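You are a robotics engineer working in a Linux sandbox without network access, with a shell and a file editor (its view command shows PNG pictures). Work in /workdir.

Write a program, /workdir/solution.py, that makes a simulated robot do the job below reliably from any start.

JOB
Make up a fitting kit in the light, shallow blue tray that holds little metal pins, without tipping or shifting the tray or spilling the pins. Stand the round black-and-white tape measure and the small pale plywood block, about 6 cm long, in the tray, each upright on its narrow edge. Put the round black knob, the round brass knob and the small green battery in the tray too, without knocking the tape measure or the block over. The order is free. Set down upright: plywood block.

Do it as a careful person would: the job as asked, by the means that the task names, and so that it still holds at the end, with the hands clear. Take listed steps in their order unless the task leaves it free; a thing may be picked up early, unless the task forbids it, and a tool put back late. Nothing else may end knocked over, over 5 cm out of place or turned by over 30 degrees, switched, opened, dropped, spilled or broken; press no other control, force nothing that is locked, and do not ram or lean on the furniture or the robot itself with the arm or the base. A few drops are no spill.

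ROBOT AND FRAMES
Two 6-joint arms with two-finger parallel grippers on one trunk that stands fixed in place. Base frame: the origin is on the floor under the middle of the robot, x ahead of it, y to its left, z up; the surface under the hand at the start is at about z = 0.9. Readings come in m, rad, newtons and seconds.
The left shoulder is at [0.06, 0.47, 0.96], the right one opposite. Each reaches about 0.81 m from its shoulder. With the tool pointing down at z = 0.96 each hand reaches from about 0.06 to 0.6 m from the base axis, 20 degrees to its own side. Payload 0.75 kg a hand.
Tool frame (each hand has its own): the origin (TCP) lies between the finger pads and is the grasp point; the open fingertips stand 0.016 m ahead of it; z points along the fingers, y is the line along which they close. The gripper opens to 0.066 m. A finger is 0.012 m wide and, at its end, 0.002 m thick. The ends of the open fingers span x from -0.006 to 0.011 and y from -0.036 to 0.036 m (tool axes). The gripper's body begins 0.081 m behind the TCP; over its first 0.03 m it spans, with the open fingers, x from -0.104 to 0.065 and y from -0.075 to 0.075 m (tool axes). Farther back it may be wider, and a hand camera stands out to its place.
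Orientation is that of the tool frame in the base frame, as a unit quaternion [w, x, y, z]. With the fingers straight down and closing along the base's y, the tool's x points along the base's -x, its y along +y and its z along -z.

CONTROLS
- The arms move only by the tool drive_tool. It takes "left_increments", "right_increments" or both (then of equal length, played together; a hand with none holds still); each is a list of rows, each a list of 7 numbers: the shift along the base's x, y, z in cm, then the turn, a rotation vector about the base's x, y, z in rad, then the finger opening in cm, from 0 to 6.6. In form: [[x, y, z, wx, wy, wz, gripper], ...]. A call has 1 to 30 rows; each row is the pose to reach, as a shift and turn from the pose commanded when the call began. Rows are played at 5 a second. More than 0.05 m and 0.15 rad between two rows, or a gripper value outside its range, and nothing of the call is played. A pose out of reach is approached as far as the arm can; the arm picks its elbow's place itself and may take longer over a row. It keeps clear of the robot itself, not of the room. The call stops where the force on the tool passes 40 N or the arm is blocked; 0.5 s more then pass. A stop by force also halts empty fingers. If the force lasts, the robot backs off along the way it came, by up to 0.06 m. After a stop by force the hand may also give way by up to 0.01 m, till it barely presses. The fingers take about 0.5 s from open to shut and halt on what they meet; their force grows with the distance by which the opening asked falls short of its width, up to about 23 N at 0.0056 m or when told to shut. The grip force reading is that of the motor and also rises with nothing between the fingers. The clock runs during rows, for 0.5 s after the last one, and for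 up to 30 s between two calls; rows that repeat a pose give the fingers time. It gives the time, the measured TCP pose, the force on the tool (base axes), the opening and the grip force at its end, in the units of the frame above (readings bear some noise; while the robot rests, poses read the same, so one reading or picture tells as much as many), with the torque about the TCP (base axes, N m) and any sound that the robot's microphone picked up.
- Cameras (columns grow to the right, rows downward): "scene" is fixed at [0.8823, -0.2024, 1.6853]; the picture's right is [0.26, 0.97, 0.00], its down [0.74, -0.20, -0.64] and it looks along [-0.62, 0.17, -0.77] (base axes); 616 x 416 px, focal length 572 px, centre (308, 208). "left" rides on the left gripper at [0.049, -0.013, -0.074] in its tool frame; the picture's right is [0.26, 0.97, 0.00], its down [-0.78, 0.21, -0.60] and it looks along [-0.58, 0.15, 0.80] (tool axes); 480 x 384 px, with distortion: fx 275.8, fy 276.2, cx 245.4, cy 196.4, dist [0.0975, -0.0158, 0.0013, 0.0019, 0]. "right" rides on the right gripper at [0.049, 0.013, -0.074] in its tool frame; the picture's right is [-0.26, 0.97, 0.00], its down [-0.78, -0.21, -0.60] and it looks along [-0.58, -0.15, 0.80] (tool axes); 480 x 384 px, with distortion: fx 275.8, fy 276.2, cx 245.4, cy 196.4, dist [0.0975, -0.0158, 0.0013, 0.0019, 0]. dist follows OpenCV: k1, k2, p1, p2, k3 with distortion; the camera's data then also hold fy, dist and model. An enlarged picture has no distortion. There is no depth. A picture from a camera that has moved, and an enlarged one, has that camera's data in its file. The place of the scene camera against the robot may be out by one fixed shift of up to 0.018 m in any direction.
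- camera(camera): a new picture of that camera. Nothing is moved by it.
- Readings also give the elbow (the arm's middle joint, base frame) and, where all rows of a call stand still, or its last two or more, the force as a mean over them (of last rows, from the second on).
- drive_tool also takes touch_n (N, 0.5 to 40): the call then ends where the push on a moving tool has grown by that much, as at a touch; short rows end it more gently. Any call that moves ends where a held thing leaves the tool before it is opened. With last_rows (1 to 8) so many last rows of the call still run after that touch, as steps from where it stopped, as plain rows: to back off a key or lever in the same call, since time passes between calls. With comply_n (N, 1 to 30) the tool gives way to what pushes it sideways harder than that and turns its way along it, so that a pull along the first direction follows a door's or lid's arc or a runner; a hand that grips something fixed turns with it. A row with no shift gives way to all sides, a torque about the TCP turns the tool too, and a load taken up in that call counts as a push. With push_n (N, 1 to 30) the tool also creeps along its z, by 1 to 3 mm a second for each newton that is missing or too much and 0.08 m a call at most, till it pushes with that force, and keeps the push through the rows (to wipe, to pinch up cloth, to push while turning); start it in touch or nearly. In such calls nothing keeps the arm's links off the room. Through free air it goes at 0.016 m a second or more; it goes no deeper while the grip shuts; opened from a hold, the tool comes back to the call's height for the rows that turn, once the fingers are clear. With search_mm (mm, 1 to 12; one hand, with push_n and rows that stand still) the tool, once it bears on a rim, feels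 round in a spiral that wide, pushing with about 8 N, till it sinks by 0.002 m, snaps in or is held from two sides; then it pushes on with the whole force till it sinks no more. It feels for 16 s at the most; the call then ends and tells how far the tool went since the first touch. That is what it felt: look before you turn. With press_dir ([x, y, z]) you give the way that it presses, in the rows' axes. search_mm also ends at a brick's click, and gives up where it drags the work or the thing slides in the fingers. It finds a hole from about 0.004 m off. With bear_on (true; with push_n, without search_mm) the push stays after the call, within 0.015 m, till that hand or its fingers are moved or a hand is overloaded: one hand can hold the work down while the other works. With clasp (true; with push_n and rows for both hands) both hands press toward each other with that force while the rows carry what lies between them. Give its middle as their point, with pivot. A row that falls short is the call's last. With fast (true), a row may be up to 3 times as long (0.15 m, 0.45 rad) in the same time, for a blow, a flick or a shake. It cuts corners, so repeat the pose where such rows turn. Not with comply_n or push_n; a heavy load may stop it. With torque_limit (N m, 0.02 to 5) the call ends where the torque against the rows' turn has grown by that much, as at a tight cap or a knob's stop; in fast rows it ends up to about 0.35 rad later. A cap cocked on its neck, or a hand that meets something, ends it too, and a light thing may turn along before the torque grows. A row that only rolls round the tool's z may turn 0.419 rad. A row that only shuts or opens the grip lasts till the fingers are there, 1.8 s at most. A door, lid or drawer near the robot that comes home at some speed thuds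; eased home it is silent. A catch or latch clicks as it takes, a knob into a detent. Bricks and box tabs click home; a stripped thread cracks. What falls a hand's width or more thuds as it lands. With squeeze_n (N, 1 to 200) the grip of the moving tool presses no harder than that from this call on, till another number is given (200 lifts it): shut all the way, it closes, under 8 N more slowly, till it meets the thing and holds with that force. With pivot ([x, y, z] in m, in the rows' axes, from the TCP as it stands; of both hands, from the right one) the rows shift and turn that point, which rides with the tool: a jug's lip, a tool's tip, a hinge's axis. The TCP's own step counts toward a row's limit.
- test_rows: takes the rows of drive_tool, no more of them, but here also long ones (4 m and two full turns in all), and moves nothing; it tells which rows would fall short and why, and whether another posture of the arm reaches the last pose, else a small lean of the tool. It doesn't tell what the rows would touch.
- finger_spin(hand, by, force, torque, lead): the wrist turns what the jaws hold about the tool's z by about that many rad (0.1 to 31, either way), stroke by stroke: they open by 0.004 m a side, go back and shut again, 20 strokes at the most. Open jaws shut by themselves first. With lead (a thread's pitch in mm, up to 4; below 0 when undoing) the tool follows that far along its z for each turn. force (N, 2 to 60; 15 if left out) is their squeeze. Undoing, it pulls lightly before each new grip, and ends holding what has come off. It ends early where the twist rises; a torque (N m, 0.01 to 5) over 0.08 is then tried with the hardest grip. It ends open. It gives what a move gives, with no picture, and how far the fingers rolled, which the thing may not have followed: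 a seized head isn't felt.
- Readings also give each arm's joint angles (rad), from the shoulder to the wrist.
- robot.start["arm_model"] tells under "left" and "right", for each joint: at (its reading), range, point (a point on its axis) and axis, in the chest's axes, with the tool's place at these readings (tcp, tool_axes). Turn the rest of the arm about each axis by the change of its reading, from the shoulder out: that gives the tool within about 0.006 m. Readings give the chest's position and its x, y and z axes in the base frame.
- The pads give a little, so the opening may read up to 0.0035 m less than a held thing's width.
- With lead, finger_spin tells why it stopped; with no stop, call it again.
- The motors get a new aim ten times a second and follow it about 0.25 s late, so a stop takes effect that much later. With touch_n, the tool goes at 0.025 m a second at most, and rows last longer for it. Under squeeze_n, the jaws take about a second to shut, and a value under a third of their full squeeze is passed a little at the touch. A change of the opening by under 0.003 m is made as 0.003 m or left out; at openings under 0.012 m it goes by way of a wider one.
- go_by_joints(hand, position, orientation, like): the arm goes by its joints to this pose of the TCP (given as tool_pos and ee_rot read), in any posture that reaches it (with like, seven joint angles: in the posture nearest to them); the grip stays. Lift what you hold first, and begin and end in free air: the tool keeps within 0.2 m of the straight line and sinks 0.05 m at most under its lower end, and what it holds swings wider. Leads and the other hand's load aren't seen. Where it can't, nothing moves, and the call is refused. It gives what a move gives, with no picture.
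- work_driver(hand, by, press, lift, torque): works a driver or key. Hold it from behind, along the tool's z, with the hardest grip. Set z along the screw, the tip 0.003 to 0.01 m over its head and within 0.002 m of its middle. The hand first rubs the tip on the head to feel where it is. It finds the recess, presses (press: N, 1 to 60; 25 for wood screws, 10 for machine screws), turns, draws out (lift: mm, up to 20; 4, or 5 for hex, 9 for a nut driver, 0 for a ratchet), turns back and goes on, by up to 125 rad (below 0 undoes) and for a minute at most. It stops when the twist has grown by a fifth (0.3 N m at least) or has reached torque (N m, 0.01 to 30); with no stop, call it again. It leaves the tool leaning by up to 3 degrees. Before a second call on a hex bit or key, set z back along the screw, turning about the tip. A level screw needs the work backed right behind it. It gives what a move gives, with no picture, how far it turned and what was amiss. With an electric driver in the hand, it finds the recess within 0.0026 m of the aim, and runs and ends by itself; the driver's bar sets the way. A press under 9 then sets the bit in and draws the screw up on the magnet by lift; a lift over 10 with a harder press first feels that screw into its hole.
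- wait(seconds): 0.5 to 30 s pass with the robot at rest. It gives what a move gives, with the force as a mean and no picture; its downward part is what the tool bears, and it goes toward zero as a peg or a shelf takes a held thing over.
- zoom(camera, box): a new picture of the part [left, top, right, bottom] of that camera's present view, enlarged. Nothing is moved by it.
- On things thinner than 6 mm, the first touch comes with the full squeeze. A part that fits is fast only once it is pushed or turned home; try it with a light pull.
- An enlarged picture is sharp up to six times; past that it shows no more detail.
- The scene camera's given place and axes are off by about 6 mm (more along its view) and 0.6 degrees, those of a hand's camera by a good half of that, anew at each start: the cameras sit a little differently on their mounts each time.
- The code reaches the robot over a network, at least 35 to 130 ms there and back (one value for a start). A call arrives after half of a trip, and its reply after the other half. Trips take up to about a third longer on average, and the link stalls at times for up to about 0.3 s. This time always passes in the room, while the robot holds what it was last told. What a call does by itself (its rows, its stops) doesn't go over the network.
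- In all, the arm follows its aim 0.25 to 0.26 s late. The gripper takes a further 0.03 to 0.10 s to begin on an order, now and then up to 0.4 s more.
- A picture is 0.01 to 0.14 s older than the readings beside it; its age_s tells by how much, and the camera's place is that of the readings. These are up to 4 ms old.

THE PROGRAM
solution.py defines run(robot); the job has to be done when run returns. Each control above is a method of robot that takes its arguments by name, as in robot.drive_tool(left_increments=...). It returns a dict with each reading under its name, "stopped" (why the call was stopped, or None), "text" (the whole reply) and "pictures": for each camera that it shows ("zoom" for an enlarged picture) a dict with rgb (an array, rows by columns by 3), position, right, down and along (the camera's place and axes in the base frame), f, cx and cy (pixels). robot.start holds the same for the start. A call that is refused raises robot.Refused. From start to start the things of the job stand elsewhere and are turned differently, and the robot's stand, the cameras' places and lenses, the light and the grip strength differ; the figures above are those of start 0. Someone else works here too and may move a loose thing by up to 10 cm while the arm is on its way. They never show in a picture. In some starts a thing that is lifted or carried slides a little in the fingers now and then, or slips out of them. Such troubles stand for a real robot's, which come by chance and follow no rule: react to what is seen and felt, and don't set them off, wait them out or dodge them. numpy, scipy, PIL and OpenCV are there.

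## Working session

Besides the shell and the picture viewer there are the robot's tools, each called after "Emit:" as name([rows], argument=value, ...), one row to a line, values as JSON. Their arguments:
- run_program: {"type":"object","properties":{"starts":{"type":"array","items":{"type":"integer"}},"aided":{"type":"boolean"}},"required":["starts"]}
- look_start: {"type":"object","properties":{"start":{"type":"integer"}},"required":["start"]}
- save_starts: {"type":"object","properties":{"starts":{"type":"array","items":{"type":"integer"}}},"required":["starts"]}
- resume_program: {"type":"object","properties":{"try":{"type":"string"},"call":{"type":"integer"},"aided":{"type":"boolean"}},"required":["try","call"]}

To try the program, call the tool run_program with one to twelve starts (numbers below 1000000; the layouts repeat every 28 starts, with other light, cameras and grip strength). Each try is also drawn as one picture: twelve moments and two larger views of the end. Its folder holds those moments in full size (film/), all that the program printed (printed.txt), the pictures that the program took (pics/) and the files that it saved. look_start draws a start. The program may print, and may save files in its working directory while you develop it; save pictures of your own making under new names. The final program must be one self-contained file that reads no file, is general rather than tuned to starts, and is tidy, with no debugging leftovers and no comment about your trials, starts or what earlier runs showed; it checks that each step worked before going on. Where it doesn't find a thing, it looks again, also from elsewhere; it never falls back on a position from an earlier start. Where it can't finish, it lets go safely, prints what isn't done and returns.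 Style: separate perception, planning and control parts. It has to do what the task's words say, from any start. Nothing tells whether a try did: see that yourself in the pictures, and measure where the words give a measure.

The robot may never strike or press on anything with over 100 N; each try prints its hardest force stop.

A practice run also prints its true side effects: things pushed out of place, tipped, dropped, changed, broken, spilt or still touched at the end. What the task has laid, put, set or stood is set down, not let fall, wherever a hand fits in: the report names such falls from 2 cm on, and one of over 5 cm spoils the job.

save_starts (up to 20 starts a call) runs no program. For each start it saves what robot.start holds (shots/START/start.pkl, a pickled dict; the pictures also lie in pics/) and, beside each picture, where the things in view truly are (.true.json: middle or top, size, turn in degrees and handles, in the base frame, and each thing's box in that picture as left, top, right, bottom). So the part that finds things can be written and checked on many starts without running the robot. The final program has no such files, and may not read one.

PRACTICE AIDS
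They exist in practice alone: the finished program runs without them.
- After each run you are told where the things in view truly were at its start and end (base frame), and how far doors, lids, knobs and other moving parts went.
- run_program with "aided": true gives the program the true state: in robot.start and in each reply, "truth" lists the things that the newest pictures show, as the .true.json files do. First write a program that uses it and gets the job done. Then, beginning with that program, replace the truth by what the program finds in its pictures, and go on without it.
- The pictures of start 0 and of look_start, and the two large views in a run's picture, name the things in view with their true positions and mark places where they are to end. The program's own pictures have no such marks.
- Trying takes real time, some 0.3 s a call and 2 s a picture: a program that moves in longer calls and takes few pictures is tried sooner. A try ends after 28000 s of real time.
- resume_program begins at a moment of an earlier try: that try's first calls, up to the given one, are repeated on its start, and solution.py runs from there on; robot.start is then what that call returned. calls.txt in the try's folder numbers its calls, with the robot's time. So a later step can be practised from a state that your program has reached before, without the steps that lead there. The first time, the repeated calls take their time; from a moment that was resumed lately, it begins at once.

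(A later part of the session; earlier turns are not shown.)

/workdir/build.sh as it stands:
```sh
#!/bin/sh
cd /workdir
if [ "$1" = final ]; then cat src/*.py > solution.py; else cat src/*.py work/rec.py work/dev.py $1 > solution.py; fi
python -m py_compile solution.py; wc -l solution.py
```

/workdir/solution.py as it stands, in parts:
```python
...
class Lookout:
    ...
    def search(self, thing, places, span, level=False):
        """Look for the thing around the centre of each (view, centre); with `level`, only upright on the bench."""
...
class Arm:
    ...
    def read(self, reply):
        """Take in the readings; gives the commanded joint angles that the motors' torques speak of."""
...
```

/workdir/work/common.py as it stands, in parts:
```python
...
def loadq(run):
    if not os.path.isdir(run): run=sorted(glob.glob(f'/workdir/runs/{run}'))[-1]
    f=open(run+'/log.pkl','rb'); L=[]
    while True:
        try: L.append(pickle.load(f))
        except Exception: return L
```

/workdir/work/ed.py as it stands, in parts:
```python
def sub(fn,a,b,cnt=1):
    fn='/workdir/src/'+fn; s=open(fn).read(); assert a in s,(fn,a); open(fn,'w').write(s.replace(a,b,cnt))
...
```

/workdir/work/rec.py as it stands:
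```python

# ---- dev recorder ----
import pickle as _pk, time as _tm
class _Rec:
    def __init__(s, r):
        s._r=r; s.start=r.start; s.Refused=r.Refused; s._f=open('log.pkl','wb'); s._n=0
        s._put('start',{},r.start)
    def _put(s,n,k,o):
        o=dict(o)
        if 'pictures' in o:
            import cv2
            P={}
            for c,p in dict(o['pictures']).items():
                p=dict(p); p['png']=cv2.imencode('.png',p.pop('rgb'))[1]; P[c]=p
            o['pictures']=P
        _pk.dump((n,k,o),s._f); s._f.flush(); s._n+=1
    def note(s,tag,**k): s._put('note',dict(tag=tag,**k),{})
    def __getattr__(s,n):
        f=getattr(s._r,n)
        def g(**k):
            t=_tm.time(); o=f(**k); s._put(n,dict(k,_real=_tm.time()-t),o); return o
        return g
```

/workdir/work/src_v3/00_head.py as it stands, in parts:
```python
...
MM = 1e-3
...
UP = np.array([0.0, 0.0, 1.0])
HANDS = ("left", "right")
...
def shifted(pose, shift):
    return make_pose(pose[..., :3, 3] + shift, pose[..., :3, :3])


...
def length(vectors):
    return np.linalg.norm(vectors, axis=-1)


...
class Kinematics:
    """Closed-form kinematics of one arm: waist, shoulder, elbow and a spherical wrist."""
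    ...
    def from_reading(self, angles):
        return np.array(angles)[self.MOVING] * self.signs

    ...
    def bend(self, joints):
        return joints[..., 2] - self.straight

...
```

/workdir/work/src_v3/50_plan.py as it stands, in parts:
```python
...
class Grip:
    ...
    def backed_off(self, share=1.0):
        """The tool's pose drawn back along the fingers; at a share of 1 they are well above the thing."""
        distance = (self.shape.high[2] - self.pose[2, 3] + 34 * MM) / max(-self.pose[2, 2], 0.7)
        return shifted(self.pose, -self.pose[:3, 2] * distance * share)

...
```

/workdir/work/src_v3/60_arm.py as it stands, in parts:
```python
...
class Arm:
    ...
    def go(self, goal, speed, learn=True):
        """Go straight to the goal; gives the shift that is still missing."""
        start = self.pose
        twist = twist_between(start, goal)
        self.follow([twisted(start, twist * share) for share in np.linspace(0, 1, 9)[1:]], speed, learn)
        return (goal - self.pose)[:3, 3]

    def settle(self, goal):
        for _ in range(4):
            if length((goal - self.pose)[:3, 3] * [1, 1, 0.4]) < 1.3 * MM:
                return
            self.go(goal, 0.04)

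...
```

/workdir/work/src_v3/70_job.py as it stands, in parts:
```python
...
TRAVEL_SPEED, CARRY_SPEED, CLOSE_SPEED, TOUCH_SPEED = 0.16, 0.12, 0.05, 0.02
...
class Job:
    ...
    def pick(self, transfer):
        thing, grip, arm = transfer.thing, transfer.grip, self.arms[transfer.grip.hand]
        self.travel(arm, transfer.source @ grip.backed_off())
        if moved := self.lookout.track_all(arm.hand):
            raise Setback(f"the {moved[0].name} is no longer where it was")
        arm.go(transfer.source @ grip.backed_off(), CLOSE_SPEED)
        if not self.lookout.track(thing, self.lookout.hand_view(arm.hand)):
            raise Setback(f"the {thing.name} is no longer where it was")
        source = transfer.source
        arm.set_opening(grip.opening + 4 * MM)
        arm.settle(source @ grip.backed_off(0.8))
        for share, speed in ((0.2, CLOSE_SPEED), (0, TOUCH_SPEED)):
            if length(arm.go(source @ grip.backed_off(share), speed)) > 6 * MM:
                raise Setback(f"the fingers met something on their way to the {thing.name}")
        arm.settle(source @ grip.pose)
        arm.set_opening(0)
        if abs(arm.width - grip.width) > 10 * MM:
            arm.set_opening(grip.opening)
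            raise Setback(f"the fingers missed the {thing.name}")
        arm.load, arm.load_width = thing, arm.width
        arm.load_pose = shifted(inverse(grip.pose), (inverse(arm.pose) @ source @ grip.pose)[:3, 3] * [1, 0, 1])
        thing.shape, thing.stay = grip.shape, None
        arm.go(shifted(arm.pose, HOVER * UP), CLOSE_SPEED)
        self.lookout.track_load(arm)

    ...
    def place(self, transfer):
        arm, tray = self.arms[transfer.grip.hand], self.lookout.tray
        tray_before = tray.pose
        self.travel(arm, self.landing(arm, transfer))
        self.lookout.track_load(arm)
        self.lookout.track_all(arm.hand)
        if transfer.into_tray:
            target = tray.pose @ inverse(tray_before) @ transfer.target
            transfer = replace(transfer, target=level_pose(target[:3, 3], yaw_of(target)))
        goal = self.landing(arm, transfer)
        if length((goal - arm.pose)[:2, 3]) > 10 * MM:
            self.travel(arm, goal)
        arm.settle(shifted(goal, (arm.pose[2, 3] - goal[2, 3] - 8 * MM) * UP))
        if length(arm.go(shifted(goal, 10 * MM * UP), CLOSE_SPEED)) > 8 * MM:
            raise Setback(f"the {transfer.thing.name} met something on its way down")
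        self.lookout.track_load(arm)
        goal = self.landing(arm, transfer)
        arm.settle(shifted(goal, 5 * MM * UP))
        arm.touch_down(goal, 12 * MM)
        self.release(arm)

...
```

```bash
cd /workdir/work && cat dev.py | head -90; cat > q6.py <<'EOF'
from lib import *
rows=[]
for run in sorted(glob.glob('../runs/011_*')+glob.glob('../runs/009_*')):
    L=loadq(run); st=L[0][2]; K={h:Kinematics(st,h) for h in HANDS}; J={h:K[h].from_reading(st[h+'_joint angles']) for h in HANDS}; J0=dict(J); n=0; P={}
    for name,k,o in L:
        if name!='note': n+=1
        if name=='drive_tool':
            h='left' if 'left_increments' in k else 'right'; J[h]=K[h].from_reading(o[h+'_joint angles'])
        if name=='note' and k['tag']=='move':
            h=k['hand']; 
            d=(k['pose'][:3,3]-P.get(h,k['pose'])[:3,3]-k['err'][:3])*1000
            rows.append((K[h].bend(J0[h]),K[h].bend(J[h]),k['speed'],d[2],np.hypot(*d[:2]),k['err'][2]*1000,n,run))
            J0[h]=J[h]; P[h]=k['pose']
pickle.dump(rows,open('q6.pkl','wb'))
A=np.array([r[:6] for r in rows])
for lo,hi in ((0,.4),(.4,.5),(.5,.6),(.6,.7),(.7,.75),(.75,.8),(.8,.9),(.9,1.2),(1.2,3)):
    for nm,sel in (('down>25',(A[:,3]<-25)&(A[:,4]<30)),('down3-25',(A[:,3]>=-25)&(A[:,3]<-3)&(A[:,4]<30)),('small',(abs(A[:,3])<=3)&(A[:,4]<30)),('up',(A[:,3]>3)&(A[:,4]<30))):
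        s=sel&(A[:,1]>lo)&(A[:,1]<=hi)&(A[:,2]>.03)
        if s.sum(): print(lo,hi,nm,s.sum(),np.percentile(A[s,5],[0,10,50,90,100]))
EOF
timeout 500 python q6.py
```

```text
# ---- dev hooks ----
_run=run
def run(robot):
    r=_Rec(robot); t0=_tm.time(); c0=_tm.process_time()
    def wrap(cls,name,before=None,after=None):
        f=getattr(cls,name); f=getattr(f,'_orig',f)
        def g(self,*a,**k):
            if before: before(self,*a,**k)
            o=f(self,*a,**k)
            if after: after(o,self,*a,**k)
            return o
        g._orig=f; setattr(cls,name,g)
    est=lambda lk:{t.name:(t.stances.index(t.shape),t.pose.copy(),t.stay.confirmed) for t in [lk.tray]+lk.things if t.stay}
    wrap(Lookout,'track_all',after=lambda o,s,h=None:r.note('track',hand=h,est=est(s),errors=s.survey.errors.copy(),mounts=dict(s.survey.mounts),moved=[t.name for t in o]))
    wrap(Lookout,'confirm',after=lambda o,s,t,v,**k:r.note('confirm',name=t.name,cam=v and v.source[0],ok=o))
    wrap(Lookout,'search',after=lambda o,s,t,*a,**k:r.note('search',name=t.name,ok=o,est=est(s).get(t.name)))
    wrap(Lookout,'track_load',before=lambda s,a:r.note('load0',load=a.load_pose),after=lambda o,s,a:r.note('load',name=a.load.name,tool=a.pose,load=a.load_pose,width=a.width))
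    wrap(Job,'carry_out',before=lambda s,t:r.note('transfer',name=t.thing.name,hand=t.grip.hand,grip=t.grip.pose,source=t.source,target=t.target,into=t.into_tray,pins=np.uint8(s.lookout.pins.distances/MM),layout=[(k.thing.name,k.pose,k.cost) for k in s.planner.layout]))
    wrap(Job,'release',before=lambda s,a:r.note('release',name=a.load.name,tool=a.pose,load=a.load_pose,width=a.width))
    wrap(Arm,'follow',after=lambda o,s,poses,speed,learn=True:r.note('move',hand=s.hand,err=twist_between(poses[-1],s.pose),speed=speed,learn=learn,trim=s.trim.copy(),pose=s.pose))
    wrap(Arm,'set_opening',after=lambda o,s,w:r.note('open',hand=s.hand,to=w,width=s.width))
    try: _run(r)
    except Exception:
        import traceback; print(traceback.format_exc()[-1500:])
    r.camera(camera='scene'); print('real',round(_tm.time()-t0),'cpu',round(_tm.process_time()-c0))
0 0.4 down3-25 4 [-3.5 -2.5  1.   3.1  3.4]
0 0.4 small 3 [0.2 0.4 1.2 3.9 4.6]
0 0.4 up 23 [-9.6 -2.5  0.5  5.2  7.7]
0.4 0.5 down>25 1 [-2.7 -2.7 -2.7 -2.7 -2.7]
0.4 0.5 down3-25 10 [-12.1  -7.1  -2.7   0.    1.9]
0.4 0.5 small 4 [-1.8 -1.3  0.9  2.1  2.2]
0.4 0.5 up 29 [-7.4 -4.   1.   4.6  8.2]
0.5 0.6 down>25 9 [-10.4  -7.8  -1.    1.6   1.6]
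0.5 0.6 down3-25 34 [-7.6 -4.7 -0.5  1.5  2.4]
0.5 0.6 small 22 [-4.  -2.5  0.2  4.8  7.3]
0.5 0.6 up 44 [-6.8 -3.1 -0.6  2.6  4.9]
0.6 0.7 down>25 24 [-11.   -6.7  -1.1   3.    5.7]
0.6 0.7 down3-25 36 [-5.  -3.  -0.2  2.2  4.5]
0.6 0.7 small 31 [-6.2 -2.7 -0.2  2.   2.6]
0.6 0.7 up 62 [-7.5 -3.4 -0.8  2.   5. ]
0.7 0.75 down>25 13 [-3.4 -2.9 -0.3  1.3  1.7]
0.7 0.75 down3-25 29 [-4.4 -2.3 -0.3  1.9  2.7]
0.7 0.75 small 10 [-4.6 -3.   0.6  1.7  3.6]
0.7 0.75 up 33 [-6.5 -3.4 -0.9  2.1  5.1]
0.75 0.8 down>25 7 [-6.5 -2.   1.4  1.7  2. ]
0.75 0.8 down3-25 38 [-3.5 -2.6 -0.2  1.2  5.8]
0.75 0.8 small 12 [-2.8 -2.3 -0.6  0.1  0.3]
0.75 0.8 up 34 [-4.7 -2.9 -1.1  0.7  3.3]
0.8 0.9 down>25 51 [-3.9 -1.4  0.7  2.4  3.3]
0.8 0.9 down3-25 84 [-4.6 -2.5 -0.2  1.7  3. ]
0.8 0.9 small 31 [-3.1 -2.2 -0.3  1.9  3.1]
0.8 0.9 up 82 [-5.2 -2.3 -0.2  1.3  2.1]
0.9 1.2 down>25 88 [-3.2 -1.6  0.2  1.6  3.4]
0.9 1.2 down3-25 127 [-3.7 -1.3 -0.   1.6  3.1]
0.9 1.2 small 44 [-3.6 -2.8 -0.6  0.7  1.6]
0.9 1.2 up 85 [-3.8 -2.3 -0.4  0.9  2.4]
1.2 3 down>25 100 [-2.3 -1.3 -0.1  0.8  1.9]
1.2 3 down3-25 187 [-3.1 -1.4 -0.1  0.9  2.3]
1.2 3 small 93 [-2.9 -1.4 -0.   1.2  2.6]
1.2 3 up 137 [-3.1 -1.7 -0.3  0.9  1.9]
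```

```bash
cd /workdir/work && cat > /tmp/e.py <<'EOF'
from ed import *
sub('../src/60_arm.py','''    def settle(self, goal):
''','''    def descend(self, goal, speed, tolerance):
        """Go down to the goal; gives whether the tool got there, neither held up nor pushed aside."""
        missing = self.go(goal, speed)
        return length([*missing[:2], min(missing[2], 0)]) < tolerance

    def settle(self, goal):
''')
sub('../src/70_job.py','''            if length(arm.go(source @ grip.backed_off(share), speed)) > 6 * MM:''','''            if not arm.descend(source @ grip.backed_off(share), speed, 6 * MM):''')
sub('../src/70_job.py','''        if length(arm.go(shifted(goal, 10 * MM * UP), CLOSE_SPEED)) > 8 * MM:''','''        if not arm.descend(shifted(goal, 11 * MM * UP), CLOSE_SPEED, 8 * MM):''')
EOF
cat ed.py; PYTHONPATH=. python /tmp/e.py; cd ..; grep -n "descend" src/*.py; cat src/20_view.py src/30_survey.py
```

```text
def sub(fn,a,b,cnt=1):
    fn='/workdir/src/'+fn; s=open(fn).read(); assert a in s,(fn,a); open(fn,'w').write(s.replace(a,b,cnt))
def between(fn,a,b,new):
    fn='/workdir/src/'+fn; s=open(fn).read(); i=s.index(a); j=s.index(b,i) if b else len(s); open(fn,'w').write(s[:i]+new+s[j:])
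src/60_arm.py:139:    def descend(self, goal, speed, tolerance):
src/70_job.py:102:            if not arm.descend(source @ grip.backed_off(share), speed, 6 * MM):
src/70_job.py:134:        if not arm.descend(shifted(goal, 11 * MM * UP), CLOSE_SPEED, 8 * MM):


# ======================================================================================
# Perception, part 1: finding a shape in one picture.
# Colours are reckoned as multiples of the bench's colour, which takes out light and cast.
# ======================================================================================

# Per colour: the mix of red, green and blue that drops on leaving it, and the least drop that counts.
EDGE_CUES = {
    "blue": ((-1, 0, 1), 0.06),
    "green": ((-0.5, 1, -0.5), 0.05),
    "brass": ((1, 0, -1), 0.07),
    "black": ((-0.15, -0.25, -0.6), 0.06),
    "white": ((0.15, 0.25, 0.6), 0.12),
    "wood": (None, 0.014),
}
MAP_MARGIN = 50
FOUND_DOUBT = np.diag(np.square([8 * MM, 8 * MM, 4 * MM, 2 * DEG, 2 * DEG, 10 * DEG]))
TUMBLED_DOUBT = np.diag(np.square([6 * MM, 6 * MM, 5 * MM, 10 * DEG, 10 * DEG, 10 * DEG]))


def has_colour(pixels, colour):
    red, green, blue = np.moveaxis(pixels, -1, 0)
    if colour == "blue":
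        return (blue > 1.6 * red) & (blue > 1.2 * green) & (blue - red > 0.14)
    if colour == "green":
        return (green > 1.3 * red) & (green > 1.15 * blue) & (green > 0.15)
    if colour == "brass":
        return (blue < 0.68 * green) & (green > 0.6 * red) & (red > 0.85 * green) & (red > 0.3)
    if colour == "black":
        return (pixels.max(-1) < 0.6) & (blue - red < 0.16) & (blue > 0.9 * red - 0.01) & (green < 1.15 * blue + 0.02)
    return (red > 0.3) & (blue > 0.68 * red) & (blue < 1.3 * red) & (green > 0.8 * red) & (green < 1.2 * red)


def edge_cues(pixels, colour):
    """Channels in which an edge of that colour shows. Glossy black is told from dark blue and green by their hue."""
    mix = EDGE_CUES[colour][0]
    if mix is None:
        return pixels
    cues = [pixels @ np.float32(mix)]
    if colour == "black":
        red, other = pixels[..., 0], pixels[..., 1:].max(-1)
        cues.append(-0.9 * np.maximum((other - red) / (other + red + 0.15), 0))
    return np.stack(cues, -1)


def edge_strength(drops, colour):
    """How plainly these drops of the cues mark an edge; from 1 on it counts. Wood may be lighter or darker than the bench."""
    mix, least = EDGE_CUES[colour]
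    return (np.hypot(drops.mean(-1), 0.7 * (drops[..., 0] - drops[..., 2])) if mix is None else drops.max(-1)) / least


class View:
    """A picture with its lens, and the best estimate of where it was taken from."""

    def __init__(self, picture, bench_colour, pose, source=None, fixtures=()):
        self.image = picture["rgb"].astype(np.float32) / np.float32(bench_colour)
        self.size = np.array(self.image.shape[1::-1])
        self.focal = np.array([picture["f"], picture.get("fy", picture["f"])])
        self.centre = np.array([picture["cx"], picture["cy"]]) - 0.5
        self.distortion = np.array(picture.get("dist", np.zeros(5)), float)
        self.pose = pose
        self.source = source  # the camera's name and its arm's joint readings
        self.fixtures = fixtures  # (shape, pose) of the robot's own parts

    @property
    def eye(self):
        return self.pose[:3, 3]

    def project(self, points):
        local = (points - self.eye) @ self.pose[:3, :3]
        x, y = np.moveaxis(local[..., :2] / np.maximum(local[..., 2:], 1e-4), -1, 0)
        k1, k2, p1, p2, _ = self.distortion
        a, b = np.clip(x, -1.2, 1.2), np.clip(y, -1.2, 1.2)
        square = a * a + b * b
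        gain = 1 + square * (k1 + k2 * square)
        return self.centre + self.focal * np.stack([x * gain + 2 * p1 * a * b + p2 * (square + 2 * a * a),
                                                    y * gain + 2 * p2 * a * b + p1 * (square + 2 * b * b)], -1)

    def on_level(self, pixels, z):
        """The points at height z that show at these pixels; those above the horizon come out far away."""
        flat = ((pixels - self.centre) / self.focal).reshape(-1, 1, 2)
        flat = cv2.undistortPoints(flat, np.eye(3), self.distortion)[:, 0]
        rays = np.c_[flat, np.ones(len(flat))] @ self.pose[:3, :3].T
        return self.eye + rays * ((z - self.eye[2]) / np.minimum(rays[:, 2:], -1e-3))

    def frames(self, pixels, border=3):
        return ((pixels >= border) & (pixels <= self.size - 1 - border)).all(-1)

    def pixels_per_metre(self, point):
        return self.focal[0] / max((point - self.eye) @ self.pose[:3, 2], 0.03)

    def sample(self, pixels):
        table = np.float32(pixels).reshape(len(pixels), -1, 2)
        colours = cv2.remap(self.image, table, None, cv2.INTER_LINEAR, borderMode=cv2.BORDER_REPLICATE)
        return colours.reshape(pixels.shape[:-1] + (3,))

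    def shows(self, points, others, colour=None):
        """Which points are in the picture, with no other (shape, pose) in front, and none of that colour behind."""
        shows = self.frames(self.project(points))
        for shape, pose in [*self.fixtures, *others]:
            local = transform(inverse(pose), np.vstack([self.eye, points]))
            entry = shape.entry(local[0], local[1:], 1.5 * MM)
            shows &= np.isinf(entry) if shape.colour == colour else entry > 1
        return shows

    def outline(self, shape, pose, others=(), samples=130):
        eye = transform(inverse(pose), self.eye[None])[0]
        spacing = 2 * np.pi * shape.radius / samples
        points, tangents, colours = shape.outline(eye, spacing)
        points, tangents = transform(pose, points), tangents @ pose[:3, :3].T
        shows = self.shows(points, others, shape.colour)
        points, tangents, colours = points[shows], tangents[shows], colours[shows]
        pixels = self.project(points)
        steps = (self.project(points + 0.01 * spacing * tangents) - pixels) * 100
        extents = np.maximum(length(steps), 1e-6)
        return Outline(points, pixels, steps[:, ::-1] * [1, -1] / extents[:, None], extents, colours,
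                       shows.mean() if len(shows) else 0.0)

    def edge_offsets(self, outline, reach):
        """How far (pixels, along its normal) the likeliest edge is from each point, and whether there is one."""
        across = np.arange(-reach - 3, reach + 4)
        drops = np.zeros((len(outline.pixels), len(across)))
        for colour in np.unique(outline.colours):
            chosen = outline.colours == colour
            normals = outline.normals[chosen, None, None]
            along = np.arange(-5, 6) if colour == "wood" else np.arange(-1, 2)
            profiles = self.sample(outline.pixels[chosen, None, None] + normals * across[:, None, None]
                                   + normals[..., ::-1] * [1, -1] * along[:, None]).mean(2)
            drops[chosen] = edge_strength(ndimage.correlate1d(edge_cues(profiles, colour), [0.3, 0.7, 0, -0.7, -0.3], axis=1), colour)
        before, here, after = drops[:, 2:-4], drops[:, 3:-3], drops[:, 4:-2]
        merit = np.minimum(here, 4 + 0.1 * here) * np.exp(-(across[3:-3] / reach) ** 2)
        merit *= (here >= before) & (here > after) & (here > 1)
        best = np.arange(len(merit)), merit.argmax(1)
        bend = np.minimum(before[best] - 2 * here[best] + after[best], -1e-6)
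        return across[3:-3][best[1]] + np.clip((before[best] - after[best]) / (2 * bend), -1, 1), merit[best] > 0

    def search_maps(self, colour, shrink):
        """For 16 directions of the outward normal, how much each pixel of the shrunk picture looks like an
        edge of that colour; and which pixels have enough of the colour around them."""
        small = cv2.resize(self.image, None, fx=1 / shrink, fy=1 / shrink, interpolation=cv2.INTER_AREA)
        cues, margin = edge_cues(small, colour), (MAP_MARGIN, MAP_MARGIN + 1)
        y, x = np.mgrid[-6:7, -6:7]
        maps = np.zeros((16,) + small.shape[:2], np.float32)
        for index, angle in enumerate(np.arange(8) * np.pi / 8):
            across, along = x * np.cos(angle) + y * np.sin(angle), y * np.cos(angle) - x * np.sin(angle)
            kernel = -across * np.exp(-across ** 2 / 1.3 - along ** 2 / (18 if colour == "wood" else 3))
            drops = cv2.filter2D(cues, -1, kernel / kernel[kernel > 0].sum()).reshape(cues.shape)
            if colour == "wood":
                drops -= cv2.blur(drops, (9, 9))
            maps[index], maps[index + 8] = (np.clip(edge_strength(side * drops, colour) / 2 - 0.2, 0, 1) for side in (1, -1))
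        maps *= maps > 0.8 * maps.max(0)
        return ([np.pad((cv2.dilate(m, None) + cv2.blur(m, (3, 3))) / 2, margin) for m in maps],
                np.pad(cv2.blur(np.float32(has_colour(small, colour)), (25, 25)) > 0.1, margin))

    def colour_share(self, shape, pose, others):
        """The share of the shape's main part that shows in its own colour."""
        main = shape.parts[0]
        middle = main.corners.mean(0)
        points = np.vstack([middle + (main.corners - middle) * scale for scale in (0.5, 0.7, 0.88)])
        eye = transform(inverse(pose), self.eye[None])[0]
        for part in shape.parts[1:]:
            if part.colour != main.colour:
                points = points[part.entry(eye, points) > 1]
        points = transform(pose, points)
        points = points[self.shows(points, others)]
        return has_colour(self.sample(self.project(points)), main.colour).mean() if len(points) else 0.0


@dataclass
class Outline:
    points: np.ndarray
    pixels: np.ndarray
    normals: np.ndarray
    extents: np.ndarray
    colours: np.ndarray
    share_in_view: float


@dataclass
class Match:
    """A shape's pose as one picture has it, and what that picture tells about twists of this pose."""
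    shape: Shape
    pose: np.ndarray
    information: np.ndarray
    support: float
    colour_share: float
    share_in_view: float

    @property
    def quality(self):
        return self.support * min(1.0, self.colour_share / 0.7) * min(1.0, 0.7 + self.share_in_view / 2)


def fit_shape(view, shape, guess, doubt, others, reach):
    """Slide the shape's outline onto edges within `reach` of it; `doubt` is the covariance of the guess's twist."""
    pose, swell = guess, 0.0
    scale = view.pixels_per_metre(transform(guess, shape.middle[None])[0])
    tolerance = max(1.0, 0.5 * MM * scale)
    prior = np.linalg.inv(block_diag(doubt, (0.25 * tolerance) ** 2))
    for share in (1, 0.6, 0.35, 0.2, 0):
        outline = view.outline(shape, pose, others)
        if len(outline.points) < 12:
            return Match(shape, guess, np.zeros((6, 6)), 0.0, 0.0, 0.0)
        window = int(np.clip(share * reach * scale, 2 * tolerance + 0.5, 30))
        offsets, found = view.edge_offsets(outline, window)
        by_shift = np.stack([((view.project(outline.points + 1e-5 * axis) - outline.pixels) * outline.normals).sum(1)
                             for axis in np.eye(3)], 1) / 1e-5
        slopes = np.c_[by_shift, np.cross(outline.points - pose[:3, 3], by_shift), np.ones(len(offsets))]
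        worth = np.minimum(outline.extents / (8 * tolerance), 1) * found / (0.3 * tolerance) ** 2
        gone, step = np.append(twist_between(guess, pose), swell), np.zeros(7)
        for width in np.geomspace(window, max(0.7 * tolerance, window / 5), 5):
            weights = worth / (1 + ((offsets - swell - slopes @ step) / width) ** 2) ** 2
            normal = slopes.T @ (slopes * weights[:, None])
            step = np.linalg.solve(normal + prior, slopes.T @ (weights * (offsets - swell)) - prior @ gone)
        close = found & (np.abs(offsets - slopes[:, :6] @ step[:6]) < 1.2 * tolerance)
        pose, swell = twisted(pose, step), swell + step[6]
    information = normal[:6, :6] - np.outer(normal[6, :6], normal[6, :6]) / (normal[6, 6] + prior[6, 6])
    return Match(shape, pose, information, np.average(close, weights=outline.extents),
                 view.colour_share(shape, pose, others), outline.share_in_view)


def scan_for_shape(view, search_maps, shape, poses, within):
    """Slide the outlines of the poses, all at one spot, over the picture, as far as `within` metres on
    their level. Gives the best (score, shape, pose) for each."""
    middle = transform(poses[0], shape.middle[None])[0]
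    shrink = max(1, round(shape.radius * view.pixels_per_metre(middle) / 24))
    around = view.project(middle + within * np.c_[grid([-1, 1], [-1, 1]), np.zeros(4)])
    low, high = np.maximum(around.min(0), 0) // shrink, np.minimum(around.max(0), view.size - 1) // shrink
    if (high <= low).any() or (middle - view.eye) @ view.pose[:3, 2] < 2 * shape.radius:
        return []
    (left, top), (width, height) = low.astype(int), (high - low + 1).astype(int)
    maps, coloured = search_maps(shape.colour, shrink)
    allowed = coloured[top + MAP_MARGIN:, left + MAP_MARGIN:][:height, :width].ravel()
    if not allowed.any():
        return []
    places = view.on_level((grid(np.arange(height), np.arange(width))[:, ::-1] + low + 0.5) * shrink - 0.5, middle[2])
    allowed = allowed & (np.abs(places - middle).max(1) <= within)
    results = []
    for pose in poses:
        eye = transform(inverse(pose), view.eye[None])[0]
        points, tangents, colours = shape.outline(eye, shape.radius / 9)
        points, tangents = transform(pose, points[colours == shape.colour]), tangents[colours == shape.colour] @ pose[:3, :3].T
        pixels = view.project(points)
        steps = view.project(points + 1e-4 * tangents) - pixels
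        directions = np.round(np.arctan2(-steps[:, 0], steps[:, 1]) * 8 / np.pi).astype(int) % 16
        corners = np.clip(np.round((pixels - view.project(middle)) / shrink), -MAP_MARGIN, MAP_MARGIN) + low + MAP_MARGIN
        weights = np.float32(length(steps) / length(steps).sum())
        scores = sum(weight * maps[direction][y:y + height, x:x + width]
                     for weight, direction, (x, y) in zip(weights, directions, corners.astype(int))).ravel() * allowed
        results.append((scores.max(), shape, shifted(pose, places[scores.argmax()] - middle)))
    return results


def search_for_shape(view, stances, centre, span, others):
    """The likeliest matches, best first, for a thing that rests within `span` of the centre, turned any way."""
    cells = int(np.ceil(span / (0.075 * length(centre - view.eye) + 5 * MM)))
    offsets = (2 * np.arange(cells) + 1 - cells) * span / cells
    search_maps, matches = cache(view.search_maps), []
    for shape in stances:
        yaws = [0.0] if shape.symmetry == ROUND else np.arange(0, 360 / shape.symmetry, 10) * DEG
        hits = [hit for spot in centre + grid(offsets, offsets, [0.0])
                for hit in scan_for_shape(view, search_maps, shape, level_pose(spot, yaws), 1.1 * span / cells)]
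        tried = []
        for score, _, pose in sorted(hits, key=lambda hit: -hit[0]):
            if score < 0.2 or len(tried) == 6:
                break
            if all(length(twist_between(pose, other) * [100, 100, 100, 4, 4, 4]) > 1 for other in tried):
                tried.append(pose)
                matches.append(fit_shape(view, shape, pose, FOUND_DOUBT, others, 6 * MM))
    return sorted(matches, key=lambda match: -match.quality)


# ======================================================================================
# Perception, part 2: one least-squares estimate from all sightings.
# The unknowns are the things' poses, the scene camera's error and, for each arm, the
# offsets of its joint readings, a shift of its base and a twist of its tool.
# ======================================================================================

@dataclass(eq=False)
class Stay:
    """A thing's pose for as long as nothing moves it, and what was expected of it beforehand."""
    pose: np.ndarray
    expected: np.ndarray
    spread: np.ndarray
    confirmed: bool = False
    misses: int = 0  # how often it has failed to show there


@dataclass(eq=False)
class Sighting:
    source: tuple
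    stay: Stay
    in_camera: np.ndarray
    weight: np.ndarray


def camera_pose_of(picture):
    axes = np.c_[picture["right"], picture["down"], picture["along"]]
    return make_pose(picture["position"], Rotation.from_matrix(axes).as_matrix())


def match_doubt(view, match):
    """The covariance of a match's twist, with an allowance for outlines that are slightly off."""
    ray, share = match.pose[:3, 3] - view.eye, 0.4 * MM / match.shape.radius
    allowance = block_diag(np.outer(ray, ray) * share ** 2 + np.eye(3) * (0.4 * MM) ** 2, np.eye(3) * share ** 2)
    return np.linalg.inv(match.information + np.eye(6)) + allowance


class Survey:
    SCENE_SPREAD = [9, 9, 9, 7, 7, 7]  # mm and mrad
    ARM_SPREAD = [20, 9, 12, 60, 35, 48, 5, 5, 4, 1, 1, 2, 4, 4, 1]
    SLOTS = {"scene": slice(0, 6), "left": slice(6, 21), "right": slice(21, 36)}

    def __init__(self, start):
        self.kinematics = {hand: Kinematics(start, hand) for hand in HANDS}
        self.scene_pose = camera_pose_of(start["pictures"]["scene"])
        self.errors = np.zeros(36)
        self.prior = np.diag((np.array(self.SCENE_SPREAD + 2 * self.ARM_SPREAD) * 1e-3) ** -2)
        self.mounts = {}
        for hand, kinematics in self.kinematics.items():
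            tool = kinematics.forward(kinematics.from_reading(start[f"{hand}_joint angles"]))
            self.mounts[hand] = inverse(tool) @ camera_pose_of(start["pictures"][hand])
            working = make_pose(kinematics.shoulder * [1, 0.4, 1] + [0.35, 0, 0.05], tool_axes(0, 0))
            tip = self.slopes((hand, kinematics.solve(working)), working[:3, 3])[:3]
            self.prior += tip.T @ tip / (5 * MM) ** 2  # the errors turn the hand much more than they shift its tip
        self.stays, self.sightings = [], []
        self.covariance = np.linalg.inv(self.prior)

    def tool_pose(self, hand, joints):
        """Where the tool truly is at these joint readings."""
        error = self.errors[self.SLOTS[hand]]
        return shifted(self.kinematics[hand].forward(joints + error[:6]), error[6:9]) @ twisted(np.eye(4), error[9:])

    def joints_for(self, hand, poses):
        """The joint readings at which the tool truly is at these poses."""
        error = self.errors[self.SLOTS[hand]]
        return self.kinematics[hand].solve(shifted(poses @ inverse(twisted(np.eye(4), error[9:])), -error[6:9])) - error[:6]

    def slack(self, hand, poses):
        return self.kinematics[hand].slack(self.joints_for(hand, poses))

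    def bend(self, hand, poses):
        return self.kinematics[hand].bend(self.joints_for(hand, poses))

    def camera_pose(self, source):
        camera, joints = source
        if camera == "scene":
            return twisted(self.scene_pose, self.errors[:6])
        return self.tool_pose(camera, joints) @ self.mounts[camera]

    def slopes(self, source, point):
        """How each error twists something at the point that is fixed to this camera."""
        camera, joints = source
        slopes = np.zeros((6, len(self.errors)))
        if camera == "scene":
            slopes[:, :6] = lever(point - self.scene_pose[:3, 3])
        else:
            tool, points, axes = self.kinematics[camera].chain(joints + self.errors[self.SLOTS[camera]][:6])
            slopes[:, self.SLOTS[camera]] = np.c_[np.c_[np.cross(axes, point - points), axes].T, np.eye(6, 3),
                                                  lever(point - tool[:3, 3]) @ np.kron(np.eye(2), tool[:3, :3])]
        return slopes

    def misfit_slopes(self, source, stay):
        own = np.zeros((6, 6 * len(self.stays)))
        own[:, 6 * self.stays.index(stay):][:, :6] = -np.eye(6)
        return np.c_[self.slopes(source, stay.pose[:3, 3]), own]

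    def doubt(self, source, stay):
        """The covariance of the twist by which the stay may seem off to this camera."""
        slopes = self.misfit_slopes(source, stay)
        return slopes @ self.covariance @ slopes.T

    def begin_stay(self, pose, spread):
        self.stays.append(Stay(pose, pose, np.array(spread)))
        self.covariance = block_diag(self.covariance, np.diag(np.square(spread)))
        return self.stays[-1]

    def add(self, view, stay, match):
        """Take in a match, in place of any that the same picture gave before."""
        self.sightings = [old for old in self.sightings if old.source is not view.source or old.stay is not stay]
        self.sightings.append(Sighting(view.source, stay, inverse(view.pose) @ match.pose, np.linalg.inv(match_doubt(view, match))))
        for attempt in range(8):
            if self.improve(trusted=self.sightings[-1] if attempt < 2 else None) < 1e-4 and attempt > 1:
                break
        view.pose, stay.confirmed = self.camera_pose(view.source), True

    def improve(self, trusted):
        """One Gauss-Newton step in which sightings that fit badly, but for the trusted one, count less."""
        normal = block_diag(self.prior, *(np.diag(stay.spread ** -2.0) for stay in self.stays))
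        gradient = normal @ np.concatenate([self.errors, *(twist_between(stay.expected, stay.pose) for stay in self.stays)])
        for sighting in self.sightings:
            misfit = twist_between(sighting.stay.pose, self.camera_pose(sighting.source) @ sighting.in_camera)
            weight = sighting.weight / (1 if sighting is trusted else 1 + (misfit @ sighting.weight @ misfit / 20) ** 1.5)
            slopes = self.misfit_slopes(sighting.source, sighting.stay)
            used = np.flatnonzero(slopes.any(0))
            normal[np.ix_(used, used)] += slopes[:, used].T @ weight @ slopes[:, used]
            gradient += slopes.T @ weight @ misfit
        self.covariance = np.linalg.inv(normal)
        step = -self.covariance @ gradient
        self.errors += step[:len(self.errors)]
        for stay, twist in zip(self.stays, step[len(self.errors):].reshape(-1, 6)):
            stay.pose = twisted(stay.pose, twist)
        return np.abs(step).max()
```

```bash
cd /workdir && ./build.sh final && python - <<'EOF'
import ast,re,collections
src=open('solution.py').read(); tree=ast.parse(src)
defs=[]
for n in ast.walk(tree):
    if isinstance(n,(ast.FunctionDef,ast.ClassDef)): defs.append(n.name)
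    if isinstance(n,ast.Name) and isinstance(n.ctx,ast.Store) and n.id.isupper(): defs.append(n.id)
    if isinstance(n,ast.Attribute) and isinstance(n.ctx,ast.Store): defs.append(n.attr)
    if isinstance(n,ast.alias): defs.append(n.asname or n.name)
used=collections.Counter([n.id for n in ast.walk(tree) if isinstance(n,ast.Name) and isinstance(n.ctx,ast.Load)]+[n.attr for n in ast.walk(tree) if isinstance(n,ast.Attribute) and isinstance(n.ctx,ast.Load)])
print('unused',sorted({d for d in defs if not used[d]}))
for f in ast.walk(tree):
    if isinstance(f,ast.FunctionDef):
        st={n.id for n in ast.walk(f) if isinstance(n,ast.Name) and isinstance(n.ctx,ast.Store)}|{a.arg for a in f.args.args}
        ld={n.id for n in ast.walk(f) if isinstance(n,ast.Name) and isinstance(n.ctx,ast.Load)}
        if st-ld-{'_'}: print(f.name,st-ld-{'_'})
print('longest',max(map(len,src.splitlines())), sum(len(l)>140 for l in src.splitlines()))
print([l for l in src.splitlines() if re.search(r'truth|open\(|pickle|trial|debug|TODO',l)])
EOF
```

```text
1855 solution.py
unused ['__init__', 'run']
longest 142 2
[]
```

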